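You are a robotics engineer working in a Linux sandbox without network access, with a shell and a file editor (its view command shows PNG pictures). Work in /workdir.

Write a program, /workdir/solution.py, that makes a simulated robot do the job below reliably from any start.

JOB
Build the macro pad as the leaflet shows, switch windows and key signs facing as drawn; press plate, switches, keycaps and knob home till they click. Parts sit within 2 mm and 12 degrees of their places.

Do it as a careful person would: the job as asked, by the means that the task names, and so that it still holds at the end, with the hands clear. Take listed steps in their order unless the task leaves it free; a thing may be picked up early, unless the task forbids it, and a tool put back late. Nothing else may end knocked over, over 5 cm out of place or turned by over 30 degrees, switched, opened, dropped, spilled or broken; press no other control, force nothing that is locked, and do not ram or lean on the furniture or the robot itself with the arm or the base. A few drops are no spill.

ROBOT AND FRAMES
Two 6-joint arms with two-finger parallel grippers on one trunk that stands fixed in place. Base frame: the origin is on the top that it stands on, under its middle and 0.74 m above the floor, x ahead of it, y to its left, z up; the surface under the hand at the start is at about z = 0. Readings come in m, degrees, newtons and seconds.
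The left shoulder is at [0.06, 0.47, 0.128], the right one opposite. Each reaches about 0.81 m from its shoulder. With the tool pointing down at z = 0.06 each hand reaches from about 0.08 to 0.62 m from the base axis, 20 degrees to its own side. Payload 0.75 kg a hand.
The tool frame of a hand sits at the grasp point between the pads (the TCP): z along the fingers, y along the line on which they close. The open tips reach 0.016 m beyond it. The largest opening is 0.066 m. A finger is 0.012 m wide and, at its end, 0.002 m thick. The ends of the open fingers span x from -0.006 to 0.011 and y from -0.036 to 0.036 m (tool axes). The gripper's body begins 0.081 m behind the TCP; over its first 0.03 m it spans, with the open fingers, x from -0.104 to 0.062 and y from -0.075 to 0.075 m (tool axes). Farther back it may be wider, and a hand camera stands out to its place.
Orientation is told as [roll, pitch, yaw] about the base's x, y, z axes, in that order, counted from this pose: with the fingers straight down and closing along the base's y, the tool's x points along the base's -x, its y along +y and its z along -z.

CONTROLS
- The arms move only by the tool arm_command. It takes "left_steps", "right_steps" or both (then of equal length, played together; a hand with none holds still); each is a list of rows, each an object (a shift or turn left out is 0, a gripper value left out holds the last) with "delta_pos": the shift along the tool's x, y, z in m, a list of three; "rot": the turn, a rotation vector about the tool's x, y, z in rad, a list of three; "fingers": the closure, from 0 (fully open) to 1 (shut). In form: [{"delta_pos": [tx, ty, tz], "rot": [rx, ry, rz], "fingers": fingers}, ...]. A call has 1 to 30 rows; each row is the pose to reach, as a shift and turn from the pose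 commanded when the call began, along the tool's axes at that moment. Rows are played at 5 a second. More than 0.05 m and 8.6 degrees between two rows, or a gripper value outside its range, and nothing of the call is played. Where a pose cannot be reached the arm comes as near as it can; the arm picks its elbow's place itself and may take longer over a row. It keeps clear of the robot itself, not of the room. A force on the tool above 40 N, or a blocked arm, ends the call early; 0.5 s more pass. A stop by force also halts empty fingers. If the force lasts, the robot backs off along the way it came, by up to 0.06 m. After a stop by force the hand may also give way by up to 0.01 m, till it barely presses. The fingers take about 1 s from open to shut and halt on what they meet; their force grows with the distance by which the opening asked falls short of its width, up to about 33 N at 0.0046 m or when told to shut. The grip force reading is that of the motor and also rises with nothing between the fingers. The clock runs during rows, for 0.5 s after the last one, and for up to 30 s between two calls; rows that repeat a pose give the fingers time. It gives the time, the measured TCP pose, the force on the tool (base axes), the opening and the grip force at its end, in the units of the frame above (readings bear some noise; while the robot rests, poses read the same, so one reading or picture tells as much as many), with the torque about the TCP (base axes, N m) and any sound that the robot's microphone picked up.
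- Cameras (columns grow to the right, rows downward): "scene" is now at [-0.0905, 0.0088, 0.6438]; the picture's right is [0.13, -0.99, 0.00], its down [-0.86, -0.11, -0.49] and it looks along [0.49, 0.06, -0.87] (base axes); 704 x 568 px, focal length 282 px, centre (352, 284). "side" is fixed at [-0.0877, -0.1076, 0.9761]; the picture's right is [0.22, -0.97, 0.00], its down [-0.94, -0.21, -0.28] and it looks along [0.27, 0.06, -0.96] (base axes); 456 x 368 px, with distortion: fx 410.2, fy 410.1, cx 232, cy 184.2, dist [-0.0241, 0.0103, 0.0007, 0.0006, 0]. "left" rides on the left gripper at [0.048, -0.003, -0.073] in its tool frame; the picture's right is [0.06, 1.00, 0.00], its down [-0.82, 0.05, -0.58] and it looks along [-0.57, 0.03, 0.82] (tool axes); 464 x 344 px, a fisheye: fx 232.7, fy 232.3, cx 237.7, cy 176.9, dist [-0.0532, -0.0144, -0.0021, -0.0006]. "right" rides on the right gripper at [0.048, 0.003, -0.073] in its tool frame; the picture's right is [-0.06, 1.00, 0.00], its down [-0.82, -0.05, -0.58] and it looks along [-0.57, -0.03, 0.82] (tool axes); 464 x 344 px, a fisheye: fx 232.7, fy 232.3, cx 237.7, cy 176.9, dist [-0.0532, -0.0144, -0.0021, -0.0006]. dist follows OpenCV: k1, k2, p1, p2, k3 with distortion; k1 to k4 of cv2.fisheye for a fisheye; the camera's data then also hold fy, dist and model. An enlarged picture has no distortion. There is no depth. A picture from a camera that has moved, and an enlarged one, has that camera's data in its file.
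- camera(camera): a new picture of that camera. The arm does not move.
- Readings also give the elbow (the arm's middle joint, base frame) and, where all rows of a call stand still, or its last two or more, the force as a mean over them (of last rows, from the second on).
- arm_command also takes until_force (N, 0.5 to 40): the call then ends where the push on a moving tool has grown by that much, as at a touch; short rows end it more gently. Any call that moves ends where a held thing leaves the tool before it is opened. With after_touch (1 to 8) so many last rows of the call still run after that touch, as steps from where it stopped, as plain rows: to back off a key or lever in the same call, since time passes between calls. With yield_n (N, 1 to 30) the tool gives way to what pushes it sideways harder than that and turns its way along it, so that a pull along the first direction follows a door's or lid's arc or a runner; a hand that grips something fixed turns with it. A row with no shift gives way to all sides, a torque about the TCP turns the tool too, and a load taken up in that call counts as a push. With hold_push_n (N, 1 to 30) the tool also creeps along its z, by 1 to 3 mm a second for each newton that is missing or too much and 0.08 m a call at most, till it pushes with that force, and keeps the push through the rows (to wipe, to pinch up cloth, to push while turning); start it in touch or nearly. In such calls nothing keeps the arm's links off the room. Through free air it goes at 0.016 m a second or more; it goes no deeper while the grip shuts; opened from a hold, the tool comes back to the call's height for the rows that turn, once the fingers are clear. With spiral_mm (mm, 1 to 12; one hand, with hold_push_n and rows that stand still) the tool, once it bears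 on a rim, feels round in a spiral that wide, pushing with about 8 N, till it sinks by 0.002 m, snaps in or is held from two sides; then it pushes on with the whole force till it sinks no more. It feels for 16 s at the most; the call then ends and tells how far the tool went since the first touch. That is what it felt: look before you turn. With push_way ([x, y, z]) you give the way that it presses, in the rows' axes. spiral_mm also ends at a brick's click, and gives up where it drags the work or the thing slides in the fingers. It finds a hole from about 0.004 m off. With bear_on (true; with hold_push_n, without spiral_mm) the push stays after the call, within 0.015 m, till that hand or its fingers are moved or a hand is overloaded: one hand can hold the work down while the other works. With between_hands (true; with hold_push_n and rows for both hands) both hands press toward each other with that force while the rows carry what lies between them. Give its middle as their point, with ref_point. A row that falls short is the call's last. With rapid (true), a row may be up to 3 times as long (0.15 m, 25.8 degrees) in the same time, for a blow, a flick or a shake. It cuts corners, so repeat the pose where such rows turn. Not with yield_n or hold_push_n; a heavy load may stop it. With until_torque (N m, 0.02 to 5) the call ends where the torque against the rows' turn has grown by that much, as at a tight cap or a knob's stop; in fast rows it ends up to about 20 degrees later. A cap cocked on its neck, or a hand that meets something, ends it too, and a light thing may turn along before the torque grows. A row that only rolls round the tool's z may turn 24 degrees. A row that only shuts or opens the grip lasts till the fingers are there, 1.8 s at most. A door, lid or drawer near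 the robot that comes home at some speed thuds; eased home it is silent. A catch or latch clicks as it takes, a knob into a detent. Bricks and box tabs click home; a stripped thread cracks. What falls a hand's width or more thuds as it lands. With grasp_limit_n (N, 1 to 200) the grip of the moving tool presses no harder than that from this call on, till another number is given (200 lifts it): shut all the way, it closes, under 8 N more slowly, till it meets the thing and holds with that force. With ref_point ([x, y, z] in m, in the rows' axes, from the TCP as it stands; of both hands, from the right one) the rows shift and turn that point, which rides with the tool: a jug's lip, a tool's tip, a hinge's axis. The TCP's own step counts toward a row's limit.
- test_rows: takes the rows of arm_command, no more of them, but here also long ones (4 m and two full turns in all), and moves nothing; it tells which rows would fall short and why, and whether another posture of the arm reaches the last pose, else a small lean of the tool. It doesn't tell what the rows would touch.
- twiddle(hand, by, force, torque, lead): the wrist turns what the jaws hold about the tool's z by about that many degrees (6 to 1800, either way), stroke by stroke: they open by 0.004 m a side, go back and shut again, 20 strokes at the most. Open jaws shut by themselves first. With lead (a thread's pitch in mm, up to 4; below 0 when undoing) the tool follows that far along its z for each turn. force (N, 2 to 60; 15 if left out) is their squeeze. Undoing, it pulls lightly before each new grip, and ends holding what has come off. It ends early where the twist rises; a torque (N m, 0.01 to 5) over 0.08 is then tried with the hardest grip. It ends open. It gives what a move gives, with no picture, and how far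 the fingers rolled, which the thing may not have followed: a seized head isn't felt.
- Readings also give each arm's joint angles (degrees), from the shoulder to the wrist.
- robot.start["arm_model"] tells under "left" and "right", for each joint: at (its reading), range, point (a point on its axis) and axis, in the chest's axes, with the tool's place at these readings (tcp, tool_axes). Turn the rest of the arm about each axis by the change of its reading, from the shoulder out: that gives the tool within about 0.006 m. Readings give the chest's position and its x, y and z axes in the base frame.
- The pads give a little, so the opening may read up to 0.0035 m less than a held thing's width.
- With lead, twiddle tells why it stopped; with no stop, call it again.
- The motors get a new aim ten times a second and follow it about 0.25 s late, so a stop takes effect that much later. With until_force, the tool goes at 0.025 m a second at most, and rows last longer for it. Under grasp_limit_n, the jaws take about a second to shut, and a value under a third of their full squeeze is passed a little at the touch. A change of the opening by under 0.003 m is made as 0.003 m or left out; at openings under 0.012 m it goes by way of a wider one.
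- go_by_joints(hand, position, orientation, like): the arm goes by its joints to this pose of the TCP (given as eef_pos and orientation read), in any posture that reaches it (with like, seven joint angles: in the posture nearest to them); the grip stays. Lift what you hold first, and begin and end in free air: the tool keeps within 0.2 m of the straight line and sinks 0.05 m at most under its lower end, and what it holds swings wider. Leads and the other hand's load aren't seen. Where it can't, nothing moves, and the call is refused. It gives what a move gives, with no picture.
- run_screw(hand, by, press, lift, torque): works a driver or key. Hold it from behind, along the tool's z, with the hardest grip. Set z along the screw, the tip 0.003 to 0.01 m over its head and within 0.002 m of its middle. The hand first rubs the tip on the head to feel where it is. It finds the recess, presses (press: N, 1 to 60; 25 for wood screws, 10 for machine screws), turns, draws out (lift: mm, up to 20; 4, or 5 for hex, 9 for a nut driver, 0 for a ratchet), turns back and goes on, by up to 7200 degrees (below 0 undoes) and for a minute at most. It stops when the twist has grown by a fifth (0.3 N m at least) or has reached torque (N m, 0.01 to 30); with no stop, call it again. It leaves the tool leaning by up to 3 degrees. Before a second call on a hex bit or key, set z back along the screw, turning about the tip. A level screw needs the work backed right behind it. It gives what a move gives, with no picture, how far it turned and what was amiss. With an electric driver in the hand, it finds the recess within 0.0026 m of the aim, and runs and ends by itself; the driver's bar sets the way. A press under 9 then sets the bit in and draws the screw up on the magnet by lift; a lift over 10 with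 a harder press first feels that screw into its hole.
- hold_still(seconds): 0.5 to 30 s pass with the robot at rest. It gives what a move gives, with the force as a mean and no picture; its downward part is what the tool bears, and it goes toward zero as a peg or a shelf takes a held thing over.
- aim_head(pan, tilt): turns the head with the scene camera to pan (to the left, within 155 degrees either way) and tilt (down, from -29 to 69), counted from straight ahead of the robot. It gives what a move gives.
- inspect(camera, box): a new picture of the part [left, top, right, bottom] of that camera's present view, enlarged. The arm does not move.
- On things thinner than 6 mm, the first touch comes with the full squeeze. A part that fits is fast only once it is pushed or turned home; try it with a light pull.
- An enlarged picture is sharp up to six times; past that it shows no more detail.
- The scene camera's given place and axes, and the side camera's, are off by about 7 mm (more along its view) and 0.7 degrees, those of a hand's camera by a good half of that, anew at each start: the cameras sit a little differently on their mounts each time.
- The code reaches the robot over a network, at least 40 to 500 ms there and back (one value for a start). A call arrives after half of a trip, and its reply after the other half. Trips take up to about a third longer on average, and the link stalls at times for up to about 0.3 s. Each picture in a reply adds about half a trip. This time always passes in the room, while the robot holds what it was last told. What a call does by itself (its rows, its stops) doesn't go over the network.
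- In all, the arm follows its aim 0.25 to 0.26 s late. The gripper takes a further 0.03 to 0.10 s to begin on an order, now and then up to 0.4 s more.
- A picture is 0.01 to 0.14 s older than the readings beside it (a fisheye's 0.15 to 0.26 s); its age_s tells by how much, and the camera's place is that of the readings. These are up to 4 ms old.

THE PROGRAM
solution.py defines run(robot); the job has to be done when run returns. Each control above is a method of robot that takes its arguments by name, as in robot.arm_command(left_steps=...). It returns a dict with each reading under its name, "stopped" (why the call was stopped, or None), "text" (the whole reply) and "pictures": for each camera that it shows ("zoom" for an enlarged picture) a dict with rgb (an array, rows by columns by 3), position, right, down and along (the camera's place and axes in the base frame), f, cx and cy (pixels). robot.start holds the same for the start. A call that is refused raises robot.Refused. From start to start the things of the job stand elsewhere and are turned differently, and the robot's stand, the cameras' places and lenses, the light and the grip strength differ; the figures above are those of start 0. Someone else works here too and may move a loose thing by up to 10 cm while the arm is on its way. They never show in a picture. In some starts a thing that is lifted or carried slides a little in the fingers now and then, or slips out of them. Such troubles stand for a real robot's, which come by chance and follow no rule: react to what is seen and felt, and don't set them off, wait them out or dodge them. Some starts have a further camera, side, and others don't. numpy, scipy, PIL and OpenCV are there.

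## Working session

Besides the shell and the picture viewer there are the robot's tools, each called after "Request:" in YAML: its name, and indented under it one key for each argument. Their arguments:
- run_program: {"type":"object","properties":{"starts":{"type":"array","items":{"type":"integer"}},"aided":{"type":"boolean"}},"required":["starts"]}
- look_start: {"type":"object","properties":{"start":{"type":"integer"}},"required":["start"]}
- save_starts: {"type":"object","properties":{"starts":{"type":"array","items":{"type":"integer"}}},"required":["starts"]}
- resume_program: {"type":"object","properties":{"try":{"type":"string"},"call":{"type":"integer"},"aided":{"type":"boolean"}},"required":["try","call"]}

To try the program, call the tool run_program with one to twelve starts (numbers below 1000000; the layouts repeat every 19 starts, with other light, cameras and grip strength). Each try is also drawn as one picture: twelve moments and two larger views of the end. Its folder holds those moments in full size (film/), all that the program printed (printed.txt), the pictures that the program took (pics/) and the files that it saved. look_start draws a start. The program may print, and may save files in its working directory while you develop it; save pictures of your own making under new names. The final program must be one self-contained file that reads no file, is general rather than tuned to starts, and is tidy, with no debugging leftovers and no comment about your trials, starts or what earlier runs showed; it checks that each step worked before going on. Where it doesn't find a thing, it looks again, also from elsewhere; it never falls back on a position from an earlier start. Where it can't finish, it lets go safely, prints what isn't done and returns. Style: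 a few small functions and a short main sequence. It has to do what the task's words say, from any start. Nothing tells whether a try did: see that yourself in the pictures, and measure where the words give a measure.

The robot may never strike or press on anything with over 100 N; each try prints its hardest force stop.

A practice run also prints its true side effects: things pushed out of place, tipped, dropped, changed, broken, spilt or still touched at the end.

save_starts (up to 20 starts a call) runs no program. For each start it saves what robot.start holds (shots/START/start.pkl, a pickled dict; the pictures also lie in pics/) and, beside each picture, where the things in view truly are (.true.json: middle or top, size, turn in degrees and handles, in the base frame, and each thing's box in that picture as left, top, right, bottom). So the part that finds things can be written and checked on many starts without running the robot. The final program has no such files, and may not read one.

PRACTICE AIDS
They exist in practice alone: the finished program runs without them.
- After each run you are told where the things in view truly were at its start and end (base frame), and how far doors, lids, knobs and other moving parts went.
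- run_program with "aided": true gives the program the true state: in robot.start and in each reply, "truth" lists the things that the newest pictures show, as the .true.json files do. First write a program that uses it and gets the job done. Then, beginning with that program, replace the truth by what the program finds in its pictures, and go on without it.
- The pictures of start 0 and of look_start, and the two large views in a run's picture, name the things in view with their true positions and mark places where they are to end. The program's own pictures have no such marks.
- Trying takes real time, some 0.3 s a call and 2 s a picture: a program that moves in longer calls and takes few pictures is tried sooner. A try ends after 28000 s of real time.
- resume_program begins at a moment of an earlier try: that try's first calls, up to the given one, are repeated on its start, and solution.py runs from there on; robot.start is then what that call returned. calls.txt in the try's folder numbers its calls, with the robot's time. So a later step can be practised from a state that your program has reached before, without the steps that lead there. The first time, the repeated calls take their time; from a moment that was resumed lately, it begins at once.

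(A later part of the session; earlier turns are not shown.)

```bash
cd /workdir; cat src/g_bench.py src/f_arm.py
```

```text
# ---------------------------------------------------------------- what is on the table

STEPS = [("board", shift(0, 0, -5)), ("plate", ORIGIN),
         *((SWITCHES[i // 4], shift(*key, 0)) for i, key in enumerate(KEYS.values())),
         *((colour + " cap", shift(*key, 6.5)) for colour, key in KEYS.items()), ("knob", shift(*SHAFT, 3))]
# For each kind of part: where it is gripped, its width there and the sides it is gripped from; how high over
# its seat it first touches and how high it sits before the click; where the fingertips press it.
Kind = namedtuple("Kind", "centre width yaws entry loose top")
KINDS = {"board": Kind((*SHAFT, 10), 6, range(0, 360, 90), 9, 0, None),
         "plate": Kind((0, 0, -2.3), 50, (0, 180), 16, 2, (-8, 10, 0)),
         "switch": Kind((0, 0, .4), 15.6, range(0, 360, 90), 8, .8, (0, 0, 10.3)),
         "cap": Kind((0, 0, 2.8), 18, range(0, 360, 90), 5, 1, (0, 0, 10.8)),
         "knob": Kind((0, 0, 7), 18, range(0, 360, 30), 12, 1, (0, 0, 15.1))}


def kind(name):
    return KINDS[name.split()[-1]]


@lru_cache(None)
def grips(name):
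    """Tip frames, counted from the part, that close on two of its opposite faces."""
    return [back(hand_at(kind(name).centre, yaw, lean), -1 - 2 * abs(np.sin(np.radians(lean))))
            for yaw in kind(name).yaws for lean in (range(-180, 180, 6) if name in SMALL else [0])]


class Bench:
    """The robot and all that it knows of the table, in the pad frame."""

    def __init__(self, robot):
        self.robot, self.clicks = robot, []
        self.arms = [Arm(robot, hand, self.clicks) for hand in ("left", "right")]
        self.built, self.loose, self.fixed, self.pad = [], [], [], Model(case_solids(), 1.2)
        self.lost, self.tried, self.dice = [], [], np.random.default_rng(0)

    wanted = property(lambda self: list(dict(STEPS[len(self.built):])))
    ground = property(lambda self: [(GROUND, ORIGIN), (self.pad, ORIGIN)])
    standing = property(lambda self: self.fixed + [(self.pad, ORIGIN)])

    def add(self, name, seat):
        self.built, self.lost, self.tried = self.built + [Part(name, seat, 1)], [], []
        self.pad = Model(self.pad.solids + placed(MODELS[name].solids, seat), 1.2)

    def park(self, but=None):
        for arm in self.arms:
            goal = arm.base @ arm.shoulder @ hand_at((200, 0, 100))
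            if arm is not but and arm.miss(goal) > 30:
                arm.move(raised(arm.tip))
                if self.fixed and arm.leeway(arm.clear(arm.tip)) > 0:
                    arm.move(arm.clear(arm.tip))
                arm.move(goal)

    def overview(self):
        """One sharp picture of the table, put together from enlarged ones."""
        self.park()
        tiles = [self.robot.inspect(camera="scene", box=[u, v, u + 141, v + 114])["pictures"]["zoom"]
                 for v in (196, 306) for u in (148, 282, 416)]
        centres = np.array([(tile["cx"], tile["cy"]) for tile in tiles])
        offsets = centres.max(0) - centres
        rgb = np.zeros((*(offsets.max(0)[::-1] + tiles[0]["rgb"].shape[:2]).astype(int), 3), "u1")
        for tile, offset in zip(tiles, offsets):
            cv2.warpAffine(tile["rgb"], np.c_[np.eye(2), offset], rgb.shape[1::-1], rgb, borderMode=cv2.BORDER_TRANSPARENT)
        return dict(tiles[0], rgb=rgb)

    def find_case(self):
        """Fix the pad frame by the case on its mat, and find the leaflet."""
        for pan, tilt in ((0, 60), (8, 57), (-8, 63)):
            self.robot.aim_head(pan=pan, tilt=tilt)
            picture = self.overview()
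            view = View(picture, camera_pose(picture))
            jig, score = view.seek(JIG, [shift(240, 50, -TABLE) @ turn(-90 * Z)], 150, reaches=(12, 6, 3, 2, 1.5))
            print('jig', twist(jig), score)  #D
            if score > .5:
                break
        else:
            raise Trouble("the case is not found")
        self.head = inv(jig) @ view.pose
        base = inv(shift(*jig[:2, 3], -TABLE) @ swing(jig[:3, 2], Z) @ frame(jig[:3, :3]))
        for arm in self.arms:
            arm.base = base
        whole = View(self.robot.camera(camera="scene")["pictures"]["scene"], self.head)
        guesses = [shift(x, 205, TABLE + 3) @ turn(Z * a) for x in (-60, 40, 140) for a in range(-12, 13, 4)]
        leaflet, _ = whole.seek(LEAFLET, guesses, 70, reaches=(20, 10, 6, 5), slack=(50, 50, 1, 1, 1, 10))
        self.fixed = [(GROUND, ORIGIN), (LEAFLET, leaflet), (STAND, base)]
        self.survey(picture)

    def calibrate(self, arm):
        """Look at the empty case from several sides, to learn the arm's errors."""
        self.park(but=arm)
        known, looks = arm.find_fingers(), 0
        for yaw, lean in ((0, 25), (55, 25), (-55, 25), (0, 0), (90, 0), (180, 0)):
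            T = turn(Z * 180 * (arm.hand == "left")) @ hand_at((25, 0, 80), yaw, lean)
            if arm.leeway(T) > 0:
                arm.move(T)
                known = known or arm.find_fingers()
                looks += known and self.see_jig(arm)
        if looks < 2:
            raise Trouble(f"the {arm.hand} hand's camera does not show its fingers and the case")

    def see_jig(self, arm):
        """Learn from one look at the case on its mat; tells whether it was seen."""
        guesses = [arm.tip @ inv(arm.tip_at(e)) for e in self.dice.multivariate_normal(arm.errors, arm.doubt, 30)]
        view, spread = arm.look(0 * Z, 200), np.mean([length(T[:3, 3]) for T in guesses])
        guesses = [shift(view.pose[:3, 2] * (T[:3, 3] @ view.pose[:3, 2])) @ frame(T[:3, :3]) for T in guesses]
        seen, score = view.seek(JIG, guesses, 8 + 1.3 * spread, arm.own(), 6, reaches=(5, 4, 3, 2, 1, .6))
        show(view, 'jig %.2f' % score, (JIG, seen, arm.own()))  #D
        print('    jig', twist(seen), '%.2f' % score)  #D
        if score > .55:
            arm.learn(seen, 0 * Z)
        return score > .55

    def locate(self, arm, point, others=()):
        """Look at the pad, and learn from it where the hand is; gives the view."""
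        others = [*others, *arm.own(), self.fixed[0]]
        for reach in (4, 10):
            view = arm.look(point, 130 if len(self.built) > 1 else 170)
            seen, score = view.seek(self.pad, [ORIGIN], reach, others, reaches=(1.5, 1, .6, .4), slack=(1, 1, .5, .05, .05, .5))
            show(view, 'pad %.2f' % score, (self.pad, seen, others))  #D
            print('   ', CALLS[0], 'pad', twist(seen)[[0, 1, 2, 5]], '%.2f' % score)  #D
            if score > .4:
                arm.learn(seen, point)
                view.pose = inv(seen) @ view.pose
                return view
        raise Trouble("the pad is not seen")

    def survey(self, picture=None):
        """Find all loose parts anew with the head's camera."""
        view = View(picture or self.overview(), self.head)
        plan, self.loose = Plan(view, (-350, 450), (-310, 220), MAT + 5), []
        plan.hide(self.fixed)
        for name in (name for name in FLAT if name in self.wanted):
            self.loose.append(plan.flat_part(name))
            plan.hide([self.loose[-1].thing])
        plan.hide([(self.pad, ORIGIN)])
        for part in plan.small_parts([name for name in self.wanted if name in SMALL], self.ground):
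            self.loose.append(Part(part.name, rested(view, *part.thing, self.ground), part.score))
        print('survey', *('%s %.2f %s;' % (p.name, p.score, p.middle[:2].round()) for p in self.loose if p.score > .3))  #D

    def hover(self, point, height):
        """Hold an open hand over a point, turned as it may; gives the arm, if there is room for one."""
        for lean, arm, yaw in product((0, 20, -20, 35), self.arms, self.dice.permutation(range(0, 360, 45))):
            T = back(hand_at(point, yaw, lean), height)
            if arm.can(T) and clearance([T, raised(T)], 66, self.standing, 15) > 12:
                self.park(but=arm)
                if arm.opening < 60:
                    arm.grip(66)
                arm.travel(T)
                return arm

    def scan(self, name, point, expected):
        """Find anew, with a hand's camera, what lies round a point; gives the parts of that name."""
        height, width = (115, 220) if name in FLAT else (45, 120)
        if not (arm := self.hover(point, height)):
            return []
        view, others = arm.look(point, width), arm.own()
        plan = Plan(view, *np.add.outer(point[:2], (-width / 2, width / 2)), point[2])
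        plan.hide(others)
        if name in FLAT:
            self.loose = [part for part in self.loose if part.name != name]
            plan.hide([self.fixed[0], *(part.thing for part in self.loose if part.name in FLAT)])
            found = [plan.flat_part(name, others)] + ([refit(view, expected, 15, others)] if expected else [])
            found = [part for part in [best(found)] if part.score > .6]
        else:
            plan.hide(self.fixed)
            if (np.abs(point[:2]) < (85, 32)).all():
                cells = [point + (x, y, 0) for x in range(-30, 31, 15) for y in range(-30, 31, 15)]
                found = plan.small_parts([name], self.ground, others + [(self.pad, shift(-3 * Z))], 25, cells)
            else:
                found = plan.small_parts(self.wanted, self.ground, others, 10, [point], expected)
            found = [part for part in found if part.score > .33 and all(length(part.middle - other.middle) > 7 for other in self.built[2:])]
            found = [Part(part.name, rested(view, *part.thing, self.ground), part.score) for part in found]
            found = [part for part in found if length(part.middle - point) < 50]
            self.loose = [part for part in self.loose if length(part.middle - point) > 30
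                          and all(length(part.middle - other.middle) > 14 for other in found)]
        show(view, ' '.join('%s %.2f' % (p.name[:5], p.score) for p in found), *((*p.thing, others) for p in found))  #D
        print('   ', CALLS[0], arm.hand, 'scan', point.round(), *('%s %.2f %s t%.0f;' % (p.name, p.score, p.middle.round(), angle(p.pose[:3, 2], Z)) for p in found))  #D
        self.loose += found
        return [part for part in found if part.name == name and part.score > SURE]

    def look_again(self, arm, part):
        """The part as the hand's camera sees it from close by."""
        view, others = arm.look(part.middle, 140 if part.name in FLAT else 55), arm.own()
        if part.name in FLAT:
            seen = refit(view, part, 10, others + self.ground)
        else:
            seen = recognise(view, part.middle, [part.name], self.ground, others, part)
        show(view, 'again %.2f' % seen.score, (*seen.thing, others))  #D
        print('   ', CALLS[0], 'again', twist(inv(part.pose) @ seen.pose), '%.2f' % seen.score, 't%.0f' % angle(seen.pose[:3, 2], Z))  #D
        if seen.score < (.6 if part.name in FLAT else .3):
            raise Trouble("it is not where it was seen")
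        return seen

    def strain(self, arm, name, grip, seat):
        """How awkward it is to seat a part that is held like this; from 50 on it needs another grip."""
        T = shift(2 * Z) @ seat @ grip
        if leaning(grip) > 20 or not arm.can(T, 0):
            return 100
        return 20 * max(0, 1 - clearance([T], kind(name).width + 3, self.standing)) + 5 * max(0, 12 - arm.leeway(T))

    def choose_grip(self, part, seat):
        """The cheapest cost, arm and grip for a part; one that needs no second grip is far cheaper."""
        opening, options = kind(part.name).width + 8, [(np.inf, None, None)]
        near = [other.thing for other in self.loose if 11 < length(other.middle - part.middle) < 110]
        for grip in grips(part.name):
            T = part.pose @ grip
            arms = [arm for arm in self.arms if leaning(T) < LEAN + 2 and arm.can(T, 0)]
            path = [back(T, d) for d in (0, 12, LOOK)]
            if arms and (room := clearance(path, opening, self.standing)) > -1.5:
                cost = (leaning(grip) + .3 * leaning(T) + 25 * max(0, 1 - room, 2 - clearance(path, opening, near))
                        + 60 * sum(length(twist(inv(T) @ other)) < 15 for other in self.tried))
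                for arm in arms:
                    strain = self.strain(arm, part.name, grip, seat)
                    options.append((cost + (strain if strain < 35 else 100) + 3 * max(0, 10 - arm.leeway(T))
                                    + min(.2 * arm.miss(path[-1]), 10), arm, grip))
        return min(options, key=lambda option: option[0])

    def leads(self, name, seat):
        """Points to look at for a part, with what is expected there: where it was lost or seen, then all over."""
        def named():
            parts = [part for part in self.loose if part.name == name and (part.score > SURE or name in FLAT)]
            parts.sort(key=lambda part: min(self.choose_grip(part, seat)[0], 300) - 100 * part.score)
            return [(part.middle, part) for part in parts]
        while self.lost:
            yield self.lost.pop(0), None
        yield from 2 * named()
        self.survey()
        yield from named()
        unclear = [part.middle for part in self.loose if part.score < .5 or part.name == "knob"]
        for points in (unclear, map(self.under, product(range(-280, 421, 70), range(-280, 141, 70)))):
            yield from ((point, None) for point in sorted(points, key=length))

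    def under(self, point):
        """Where the middle of a part would be that lay under this point."""
        return np.r_[point[:2], heights(np.array([point]), self.ground) + 6]

    def free_spots(self):
        """Points where the ground is level and empty all round, the nearest to the case first."""
        cells = np.stack(np.meshgrid(np.arange(-280, 350, 5), np.arange(-220, 170, 5), [0.]), -1)[:, :, 0]
        things = self.standing + [other.thing for other in self.loose]
        level = cells[..., 2] = heights(cells.reshape(-1, 3), things).reshape(cells.shape[:2])
        ring = cv2.getStructuringElement(cv2.MORPH_ELLIPSE, (13, 13))
        free = (cv2.morphologyEx(level, cv2.MORPH_GRADIENT, ring) < .5) & (level < MAT + 1)
        return sorted(cells[::4, ::4][free[::4, ::4]], key=length)

# ---------------------------------------------------------------- the arms

LINKS = [(Z, (0, 0, 0)), (Y, (60, 0, 300)), (Y, (0, 0, 300)), (Z, (0, 0, 0)), (Y, (0, 0, 0)), (Z, (0, 0, 200))]
LOWEST, HIGHEST = np.array([(-170, -100, 26, -170, 10, -172), (170, 67, 174, 170, 124, 172)])
DOWN, TIP = turn(180 * Y), shift(3, 0, 16.5)
LOOK, HIGH, LEAN = 30, 55, 42
SAG, PLAY, SOFTNESS = np.array([(0, -1, -.3, 0, 0, 0), (.15, .7, .35, .2, .2, .2), (1, 1, 1, 3, 3, 3)])
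DRIFT, NOISE = np.diag([0, 0, 0, .05, .05, .2, .8, .8, .6]) ** 2, np.diag([.2, .2, .5, .8, .5, .2]) ** 2


class Trouble(Exception):
    """A step did not work out."""


def tool_pose(q):
    """The tool as seen from the shoulder."""
    T = np.eye(4)
    for a, (axis, link) in zip(q, LINKS):
        T = T @ turn(a * axis) @ shift(link)
    return T


def posture(T):
    """Joint angles for a tool pose, or for the nearest one within the arm's length."""
    x, y, z = T[:3, 3] - 200 * T[:3, 2]
    upper, far, slant = np.hypot(60, 300), np.clip(length([x, y, z]), 70, 603), np.arctan2(np.hypot(x, y), z)
    swivel = np.arctan2(y, x)
    shoulder = slant - np.arccos((far ** 2 + 60 ** 2) / (2 * upper * far)) - np.arctan2(60, 300)
    forearm = slant + np.arccos((far ** 2 - 60 ** 2) / (600 * far))
    W = Rotation.from_euler("ZY", (swivel, forearm)).as_matrix().T @ T[:3, :3]
    return np.degrees([swivel, shoulder, forearm - shoulder,
                       np.arctan2(W[1, 2], W[0, 2]), np.arccos(W[2, 2].clip(-1, 1)), np.arctan2(W[2, 1], -W[2, 0])])


@lru_cache(None)
def fingers(opening, step=1):
    """Both fingers in the tip frame: the tool's axes, midway between the fingertips."""
    blade = slab((-5.07, 5.07), (0, 1.64), [0]) + slab((-31.7, 19.7), (7.4, 40.2), [-80])
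    knuckle = slab((0, 23), (10, 34), (-57, -80))
    return Model([("black", np.add(corners, [0, opening / 2, 0]) * [1, side, 1])
                  for corners in (blade, knuckle) for side in (-1, 1)], step)


@lru_cache(None)
def hand_points(opening):
    """Points on the fingers and, with a margin, on the gripper's body, camera and wrist."""
    body = [slab((-112, 64), (-80, 80), (-93, -135)), slab((25, 75), (-30, 30), (-74, -125)), disc(90, -130, -270, n=8)]
    points = fingers(opening, 2.5).points
    return np.vstack([points[points[:, 2] > -36], Model([("black", b) for b in body], 30).points, *body])


def back(T, distance):
    return T @ shift(0, 0, -distance)


def raised(T):
    """The pose lifted till the hand could swing down over all things."""
    return shift(Z * max(0, HIGH + 216 - back(T, 216)[2, 3])) @ T


def hand_at(point, yaw=0, lean=0):
    return shift(point) @ turn(Z * yaw) @ turn(Y * lean) @ DOWN


def leaning(T):
    return angle(T[:3, 2], -Z)


def righted(T, lean=0):
    """The pose turned about the tip till the hand leans by no more than that."""
    return shift(T[:3, 3]) @ turn(unit(np.cross(T[:3, 2], -Z)) * max(0, leaning(T) - lean)) @ frame(T[:3, :3])


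def clearance(poses, opening, things, most=6):
    """The least distance between the hand, in any of these poses, and the things."""
    points = np.vstack([carry(T, hand_points(round(opening))) for T in poses])
    return min((model.distance(carry(inv(P), points), most).min() for model, P in things), default=most)


class Arm:
    """One arm with its camera. Poses are those of the tip frame in the pad frame."""

    def __init__(self, robot, hand, clicks):
        self.robot, self.hand, self.clicks, self.reply, self.base = robot, hand, clicks, robot.start, np.eye(4)
        self.shoulder = shift(1000 * np.add(robot.start["chest position"], robot.start["arm_model"][hand]["point"][1]))
        self.lens = robot.start["pictures"][hand]
        self.eye = inv(self.shoulder @ tool_pose(self.q) @ TIP) @ camera_pose(self.lens)
        self.errors, self.doubt = np.zeros(9), np.diag([1.5, 1, 1, 3, 3, 4, 10, 10, 4]) ** 2
        self.aim, self.sag, self.held = self.q, SAG.copy(), None

    tip = property(lambda self: self.tip_at(self.errors))
    opening = property(lambda self: 1000 * self.reply[self.hand + "_gripper_width"])
    force = property(lambda self: np.array(self.reply[self.hand + "_ft_force"]))  #D

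    @property
    def q(self):
        turned = frame(Rotation.from_euler("xyz", self.reply[self.hand + "_orientation"], degrees=True).as_matrix())
        return posture(inv(self.shoulder) @ shift(1000 * np.array(self.reply[self.hand + "_eef_pos"])) @ turned @ DOWN)

    def tip_at(self, errors):
        return shift(errors[6:]) @ self.base @ self.shoulder @ tool_pose(self.q + errors[:6]) @ TIP

    def joints(self, goal):
        return posture(inv(shift(self.errors[6:]) @ self.base @ self.shoulder) @ goal @ inv(TIP)) - self.errors[:6]

    def leeway(self, goal):
        """Degrees to the nearest joint limit; negative where the goal is out of reach."""
        q = self.joints(goal)
        return np.minimum(q - LOWEST, HIGHEST - q).min()

    def learn(self, seen, point):
        """Take in the pose at which the pad appears, as joint offsets and a shift of the base."""
        def near(T):
            return twist(shift(-point) @ T @ shift(point))
        H = np.array([near(self.tip_at(self.errors + e) @ inv(self.tip)) for e in np.eye(9)]).T
        self.doubt = self.doubt + DRIFT
        gain = self.doubt @ H.T @ np.linalg.inv(H @ self.doubt @ H.T + NOISE)
        self.errors, self.doubt = self.errors + gain @ near(inv(seen)), self.doubt - gain @ H @ self.doubt

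    def look(self, point, width):
        """An enlarged picture of about that many mm round a point."""
        camera, lens = self.tip @ self.eye, self.lens
        ray = carry(inv(camera), point)
        off = np.radians(angle(ray, Z))
        off *= np.polyval([*lens["dist"][::-1], 1], off ** 2)
        half = np.clip(lens["f"] * width / 2 / length(ray), 39, 165)
        centre = np.clip(off * lens["f"] * unit(ray[:2]) + [lens["cx"], lens["cy"]], half + 1,
                         np.array(lens["rgb"].shape[1::-1]) - half - 1)
        reply = self.robot.inspect(camera=self.hand, box=np.r_[centre - half, centre + half].tolist())
        note(self, reply, camera)  #D
        return View(reply["pictures"]["zoom"], camera)

    def own(self):
        """The fingers and what they hold, as things."""
        return [(fingers(round(self.opening)), self.tip)] + ([(self.held.model, self.tip @ self.held.pose)] if self.held else [])

    def find_fingers(self):
        """Correct the camera's place on the hand by the look of the open fingers; tells whether they were seen."""
        view = self.look(self.tip[:3, 3], 90)
        guesses = [shift(view.pose[:3, 2] * d) @ self.tip for d in range(-20, 21, 4)]
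        seen, score = view.seek(fingers(round(self.opening, 1)), guesses, 12, reaches=(6, 4, 2, 1, .5), slack=(5, .01))
        print('    fingers', twist(inv(self.tip) @ seen)[:3], '%.2f' % score)  #D
        if score > .6:
            self.eye = inv(seen) @ view.pose
        return score > .6

    def order(self, control, aim, **arguments):
        """Call a control that sends the joints to that aim; tells whether it was stopped."""
        self.reply = control(**arguments)
        self.clicks += [line for line in self.reply["text"].splitlines() if "heard" in line and "snap" in line]
        self.aim = self.q + self.sag if self.reply["stopped"] or aim is None else aim
        return bool(self.reply["stopped"])

    def rows(self, aim, rows, **options):
        return self.order(self.robot.arm_command, aim, **{self.hand + "_steps": rows}, **options)

    def glide(self, aim, force):
        """Go in a straight line to these joint angles, or till the hand meets that force."""
        step = twist(inv(tool_pose(self.aim)) @ tool_pose(aim))
        return self.rows(aim, [{"delta_pos": (v[:3] / 1000).tolist(), "rot": np.radians(v[3:]).tolist()}
                               for v in np.linspace(0, step, min(31, 3 + int(length(step) / 6)))[1:]], until_force=force)

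    def send(self, aim):
        """Go to these angles by the joints, or else in a straight line."""
        T = self.shoulder @ tool_pose(aim)
        like = np.insert(aim * ([-1, 1, 1, -1, 1, -1] if self.hand == "left" else 1), 2, 0)
        try:
            return self.order(self.robot.go_by_joints, aim, hand=self.hand, position=(T[:3, 3] / 1000).tolist(), like=like.tolist(),
                              orientation=Rotation.from_matrix((T @ DOWN)[:3, :3]).as_euler("xyz", degrees=True).tolist())
        except self.robot.Refused:
            return self.glide(aim, 20)

    def aim_for(self, goal):
        """Joint aims that make up for the friction on the way to the goal."""
        q = self.joints(goal)
        way = np.sign(q - self.q) * (np.abs(q - self.q) > .03)
        return np.where(way, q + self.sag + way * PLAY, self.aim), way

    def miss(self, goal):
        """How far the tip is from a pose, where height and turns count for less."""
        return length(twist(inv(goal) @ self.tip) * [1, 1, .4, .3, .3, .3])

    def move(self, goal):
        """Go to a pose through free air."""
        aim, way = self.aim_for(goal)
        if self.send(aim):
            raise Trouble(self.reply["stopped"])
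        self.sag = (self.sag + .4 * np.abs(way) * (aim - self.q - way * PLAY - self.sag)).clip(SAG - .6, SAG + .6)

    def settle(self, goal, within):
        """Come down to a pose, again and again till the tip is within about so many mm of it."""
        for count in range(12):
            self.move(back(goal, 4))
            self.move(goal)
            if self.miss(goal) < within + .04 * count:
                break
            if self.miss(goal) > 3 and count > 1:
                raise Trouble("the hand does not get there")
        print('      settled', count + 1, twist(inv(goal) @ self.tip))  #D

    def clear(self, T):
        """The pose lifted and drawn away from the leaflet and the trunk, where the hand can turn freely."""
        return shift(0, np.clip(T[1, 3], self.base[1, 3] + 150, 60) - T[1, 3], 0) @ raised(T)

    def travel(self, goal):
        """Up, across and down."""
        if self.miss(goal) > 15:
            start, end = self.clear(self.tip), self.clear(goal)
            way = (start - end)[:3, 3]
            for T in (raised(self.tip), start, shift(way / 2 * (length(way) > 250)) @ end, end, raised(goal)):
                if self.miss(T) > 8 and self.leeway(T) > 0:
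                    self.move(T)
        self.move(goal)

    def can(self, goal, spare=3):
        return all(self.leeway(T) > spare for T in (goal, back(goal, LOOK), self.clear(back(goal, LOOK))))

    def reach(self, goal, force):
        """Go straight on to a pose, or till the hand meets that force; tells whether it met something."""
        return self.glide(self.aim_for(goal)[0], force)

    def push(self, force, **options):
        """Press straight down. The soft joints give way at a slant, so the aim goes along that slant."""
        levers = np.array([(self.tip_at(self.errors + e) - self.tip)[:3, 3] for e in np.eye(9)[:6]])
        way = -unit(levers[:, 2] * SOFTNESS @ levers) @ self.tip[:3, :3]
        if force <= 30:
            self.rows(None, [{}] * 10, hold_push_n=force, push_way=way.tolist(), **options)
        else:
            self.rows(None, [{"delta_pos": (way * far).tolist()} for far in np.linspace(.002, .04, 20)], until_force=force)

    def grip(self, opening):
        self.rows(self.aim, [{"fingers": float(1 - min(opening / 66, 1))}] * 2)
```

```bash
cd /workdir; cat src/a_geom.py src/b_model.py src/c_see.py
```

```text
from collections import namedtuple
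from dataclasses import dataclass
from functools import lru_cache
from itertools import product

import cv2
import numpy as np
from scipy.ndimage import gaussian_filter
from scipy.spatial import ConvexHull
from scipy.spatial.distance import cdist
from scipy.spatial.transform import Rotation

# ---------------------------------------------------------------- frames (mm, degrees)

X, Y, Z = np.eye(3)


def frame(axes=np.eye(3), origin=(0, 0, 0)):
    T = np.eye(4)
    T[:3, :3], T[:3, 3] = axes, origin
    return T


def shift(*xyz):
    return frame(origin=np.ravel(xyz))


def turn(vector):
    return frame(Rotation.from_rotvec(np.array(vector, float), degrees=True).as_matrix())


def inv(T):
    return frame(T[:3, :3].T, -T[:3, :3].T @ T[:3, 3])


def carry(T, points):
    return np.asarray(points) @ T[:3, :3].T + T[:3, 3]


def length(v):
    return np.linalg.norm(v, axis=-1)


def unit(v):
    return v / (length(v)[..., None] + 1e-12)


def twist(T):
    """A frame as six numbers: shift and rotation vector."""
    return np.r_[T[:3, 3], Rotation.from_matrix(T[:3, :3]).as_rotvec(degrees=True)]


def from_twist(v):
    return shift(v[:3]) @ turn(v[3:])


def angle(a, b):
    return np.degrees(np.arccos(np.clip(unit(a) @ unit(b), -1, 1)))


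def swing(a, b):
    """The shortest turn that takes direction a to direction b."""
    return turn(unit(np.cross(a, b) + 1e-9 * X) * angle(a, b))

# ---------------------------------------------------------------- solid models

COLOURS = {
    "none": (.62, .63, .63), "mat": (.47, .50, .55), "rack": (.12, .12, .12), "wood": (.95, .78, .55),
    "brass": (.80, .58, .17), "rim": (.22, .28, .38), "black": (.14, .14, .14), "window": (.30, .30, .30),
    "light": (1.1, 1.1, 1.05), "board": (.2, .47, .3), "steel": (.60, .58, .53), "mirror": [np.nan] * 3,
    "red top": (1, .56, .48), "blue top": (.54, .72, 1), "red stem": (.80, .28, .25), "blue stem": (.23, .39, .79),
    "white": (.74, .73, .69), "green": (.28, .64, .30), "teal": (.18, .64, .66), "purple": (.58, .33, .75),
    "red": (.70, .21, .19), "yellow": (.92, .79, .20), "orange": (.95, .52, .19), "pink": (.98, .58, .78)}
COLOURS.update({name + " shade": np.multiply(rgb, .6) for name, rgb in COLOURS.items()})
OPPONENT = np.array([(.58, .58, .58), (1.4, -1.4, 0), (.8, .8, -1.6)], "f4").T
TINT = np.sqrt(np.array(list(COLOURS.values()), "f4")) @ OPPONENT


class Model:
    """A union of convex solids, each given by a colour's name and its corners."""

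    def __init__(self, solids, step=.5):
        planes, points, ways = [], [], []
        for _, corners in solids:
            hull = ConvexHull(corners)
            planes.append(np.unique(hull.equations.round(5), axis=0))
            folds = (hull.equations[:, None, :3] * hull.equations[hull.neighbors, :3]).sum(2) < .9995
            for i, k in zip(*np.nonzero(folds & (hull.neighbors > np.arange(len(folds))[:, None]))):
                a, b = hull.points[np.delete(hull.simplices[i], k)]
                n = max(1, int(length(b - a) / step))
                points.append(np.linspace(a, b, 2 * n + 1)[1::2])
                ways.append(np.tile(unit(b - a), (n, 1)))
        self.solids, self.points, self.ways = solids, np.vstack(points), np.vstack(ways)
        self.planes = [p.astype("f4") for p in planes]
        self.labels = [list(COLOURS).index(name) for name, _ in solids]
        self.corners = np.vstack([corners for _, corners in solids])
        self.middle = (self.corners.min(0) + self.corners.max(0)) / 2
        self.centres = np.array([np.mean(corners, 0) for _, corners in solids])
        self.radii = np.array([length(corners - c).max() for (_, corners), c in zip(solids, self.centres)])
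        self.levers = np.cross(np.eye(3), self.centres[:, None]).astype("f4")

    def cast(self, origins, rays):
        """How far along each ray the model is met, and with which colour."""
        depth, label = np.full(len(rays), np.inf, "f4"), np.zeros(len(rays), int)
        origins, ways, rays = (a.T.astype("f4") for a in np.broadcast_arrays(origins, unit(rays), rays))
        moments = np.cross(origins, ways, axis=0)
        for planes, colour, lever, radius in zip(self.planes, self.labels, self.levers, self.radii):
            k = np.flatnonzero(((lever @ ways - moments) ** 2).sum(0) < radius ** 2)
            if not len(k):
                continue
            slope = planes[:, :3] @ rays[:, k] + 1e-12
            t = -(planes[:, :3] @ origins[:, k] + planes[:, 3:]) / slope
            enter, leave = np.where(slope < 0, t, 0).max(0), np.where(slope > 0, t, 1e9).min(0)
            hit = (enter < leave) & (enter < depth[k])
            depth[k[hit]], label[k[hit]] = enter[hit], colour
        return depth, label

    def distance(self, points, most=20):
        """A lower bound of each point's distance from the model; negative inside."""
        gap = np.full(len(points), most, float)
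        for planes, k in zip(self.planes, cdist(self.centres, points) < self.radii[:, None] + most):
            gap[k] = np.minimum(gap[k], (planes[:, :3] @ points[k].T + planes[:, 3:]).max(0))
        return gap


def slab(xs, ys, zs):
    return [(x, y, z) for x in xs for y in ys for z in zs]


def box(width, depth, *zs, r=0):
    """Corners of a centred rectangle, rounded by r, at the heights zs."""
    return [(sx * (width / 2 - r * a), sy * (depth / 2 - r * b), z) for z in zs
            for sx in (-1, 1) for sy in (-1, 1) for a, b in ((0, 1), (.293, .293), (1, 0))]


def disc(size, *zs, at=(0, 0), n=12):
    return [(at[0] + size / 2 * np.cos(a), at[1] + size / 2 * np.sin(a), z)
            for a in np.arange(n) * 2 * np.pi / n for z in zs]


def faced(colour, corners):
    """A prism with a coloured top and dark sides."""
    top = np.max(corners, 0)[2] - .05
    return [(colour, np.maximum(corners, [-1e9, -1e9, top])), ("black", np.minimum(corners, [1e9, 1e9, top]))]


def placed(solids, T):
    return [(name, carry(T, corners)) for name, corners in solids]

# ---------------------------------------------------------------- fitting models to pictures


def camera_pose(picture):
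    axes = Rotation.from_matrix(np.c_[picture["right"], picture["down"], picture["along"]])
    return frame(axes.as_matrix(), 1000 * np.array(picture["position"]))


def unsigned(v):
    """Vectors in the plane with their angles doubled, so that opposite ones are equal."""
    return np.stack([v[..., 0] ** 2 - v[..., 1] ** 2, 2 * v[..., 0] * v[..., 1]], -1)


class View:
    """An undistorted picture and its camera's pose. A thing is a pair of a model and a pose."""

    def __init__(self, picture, pose):
        self.pose, self.f, self.centre = pose, picture["f"], np.array([picture["cx"], picture["cy"]]) - .5
        self.size = np.array(picture["rgb"].shape[1::-1])
        self.soft = cv2.GaussianBlur(np.sqrt(picture["rgb"].astype("f4") / 255) @ OPPONENT, (0, 0), 1)

    def depth(self, points):
        return (points - self.pose[:3, 3]) @ self.pose[:3, 2]

    def pixels(self, points):
        points = carry(inv(self.pose), points)
        return self.f * points[..., :2] / np.maximum(points[..., 2:], 1) + self.centre

    def rays(self, uv):
        return (uv - self.centre) / self.f @ self.pose[:3, :2].T + self.pose[:3, 2]

    def sample(self, uv, grain):
        """Colours at a grid of pixels, averaged over grain pixels."""
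        grain = max(1., grain)
        low = np.clip(uv.min((0, 1)) - 2 * grain, 0, self.size - 4 * grain).astype(int)
        high = np.maximum(uv.max((0, 1)) + 3 * grain, low + 4 * grain).astype(int)
        small = cv2.resize(self.soft[low[1]:high[1], low[0]:high[0]], None, fx=1 / grain, fy=1 / grain,
                           interpolation=cv2.INTER_AREA)
        return cv2.remap(small, ((uv - low + .5) / grain - .5).astype("f4"), None, cv2.INTER_LINEAR,
                         borderMode=cv2.BORDER_REPLICATE)

    def facing(self, point):
        """A frame at the point with its z along the line of sight."""
        return shift(point) @ swing(Z, point - self.pose[:3, 3])

    def trace(self, things, uv):
        """Depth and colour of the nearest thing at these pixels."""
        rays = self.rays(uv)
        depth, label = np.array([model.cast(carry(inv(T), self.pose[:3, 3]), rays @ T[:3, :3])
                                 for model, T in things]).swapaxes(0, 1)
        return depth.min(0), label[depth.argmin(0), np.arange(len(uv))].astype(int)

    def outline(self, model, T, others=()):
        """Visible model points where the colour changes, with the normal and the change there."""
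        P, things = carry(T, model.points), [(model, T), *others]
        uv, depth = self.pixels(P), self.depth(P)
        normal = unit(self.pixels(P + .01 * model.ways @ T[:3, :3].T) - uv)[:, ::-1] * [-1, 1]
        k = np.flatnonzero((depth > 5) & (uv > 4).all(1) & (uv < self.size - 5).all(1))
        k = k[self.trace(things, uv[k])[0] > depth[k] - .15]
        (near_a, a), (near_b, b) = (self.trace(things, uv[k] + side * normal[k]) for side in (-.8, .8))
        edge = (TINT[a] != TINT[b]).any(1) & (np.abs(np.minimum(near_a, near_b) / depth[k] - 1) < 10 / self.f)
        return model.points[k[edge]], normal[k[edge]], np.nan_to_num(TINT[b[edge]] - TINT[a[edge]])

    def edges(self, uv, normal, change, reach):
        """Distance along each normal to the best matching edge, and that edge's strength."""
        steps = np.arange(-reach - 2, reach + 3)
        line = (uv[:, None] + steps[:, None] * normal[:, None]).astype("f4")
        profile = cv2.remap(self.soft, line, None, cv2.INTER_LINEAR, borderMode=cv2.BORDER_REPLICATE)
        slope = (profile[:, 2:] - profile[:, :-2]) / 2
        match = np.maximum((slope * change[:, None]).sum(2), 0) + .08 * np.abs(slope[..., 0])
        match /= length(change)[:, None] + .03
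        a, b, c = match[:, :-2], match[:, 1:-1], match[:, 2:]
        peaks = b * ((b >= a) & (b >= c)) * np.exp(-(steps[2:-2] / reach) ** 2)
        best = np.arange(len(uv)), peaks.argmax(1)
        fine = np.clip((a - c)[best] / np.minimum(2 * (a - 2 * b + c)[best], -1e-9), -.5, .5)
        return steps[2:-2][best[1]] + fine, np.minimum(peaks[best] / .02, 1)

    def fit(self, model, T, others=(), reaches=(2, 1.2, .8, .5, .4), slack=(20, 20)):
        """Pull the outline onto the picture's edges; gives the pose and a score from 0 to 1."""
        start, v, stiff = T, np.zeros(6), np.repeat(slack, 6 // len(slack)) ** -2.
        for reach in reaches:
            points, normal, change = self.outline(model, T, others)
            if len(points) < 20:
                return T, 0
            reach = max(3, int(reach * self.f / np.median(self.depth(carry(T, points)))))
            uv = self.pixels(carry(T, points))
            distance, weight = self.edges(uv, normal, change, reach)

            def miss(v):
                return ((self.pixels(carry(start @ from_twist(v), points)) - uv) * normal).sum(1) - distance
            J = (np.array([miss(v + e) for e in .01 * np.eye(6)]) - miss(v)) / .01
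            for spread in np.maximum(reach * np.array([.5, .35, .25, .2]), .6):
                r = miss(v)
                W = J * weight / (1 + (r / spread) ** 2) ** 2 / 4
                v = v - np.linalg.solve(W @ J.T + np.diag(stiff), W @ r + stiff * v)
            T = start @ from_twist(v)
        return T, np.mean(weight * np.exp(-miss(v) ** 2 / 2))

    def slide(self, model, guesses, reach, others=()):
        """Slide each guess over the picture by up to reach; gives poses and their matches, the best first."""
        scale = self.f / max(self.depth(guesses[0][:3, 3]), 80)
        grain, found = max(1, reach * scale / 24), []
        corners = np.vstack([self.pixels(carry(T, model.corners)) for T in guesses]).clip(0, self.size)
        low, high = np.floor(corners.min(0) - 26 * grain), corners.max(0) + 26 * grain
        small = self.sample(np.dstack(np.meshgrid(*map(np.arange, low, high, [grain] * 2))), grain)
        slope = np.stack(np.gradient(cv2.GaussianBlur(small, (0, 0), .8), axis=(1, 0)), 2)
        size = np.linalg.norm(slope, axis=(2, 3))[..., None]
        cues = np.dstack([slope.reshape(*size.shape[:2], 6) / (size + .02),
                          unsigned(slope[..., 0]) / (size ** 2 + 2 * np.median(size) ** 2 + 1e-9)])
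        for T in guesses:
            points, normal, change = self.outline(model, T, others)
            cells = np.round((self.pixels(carry(T, points)) - low) / grain - 24).astype(int)
            wanted = np.c_[normal.repeat(3, 1) * np.tile(unit(change), 2), unsigned(normal) * ~change.any(1)[:, None]]
            match = sum((cues[v:v + 49, u:u + 49] @ w for (u, v), w in zip(cells, wanted.astype("f4"))), np.zeros((49, 49)))
            v, u = np.unravel_index(match.argmax(), match.shape)
            found.append((shift(self.pose[:3, :2] @ [u - 24, v - 24] * grain / scale) @ T, match.max() / (len(points) + 20)))
        return sorted(found, key=lambda pair: -pair[1])

    def seek(self, model, guesses, reach, others=(), keep=3, **options):
        """Fit the first guess and the few that match best after sliding, and keep the best fit."""
        starts = [guesses[0]] + [T for T, _ in self.slide(model, guesses, reach, others)[:keep]]
        return max((self.fit(model, T, others, **options) for T in starts), key=lambda pair: pair[1])
```

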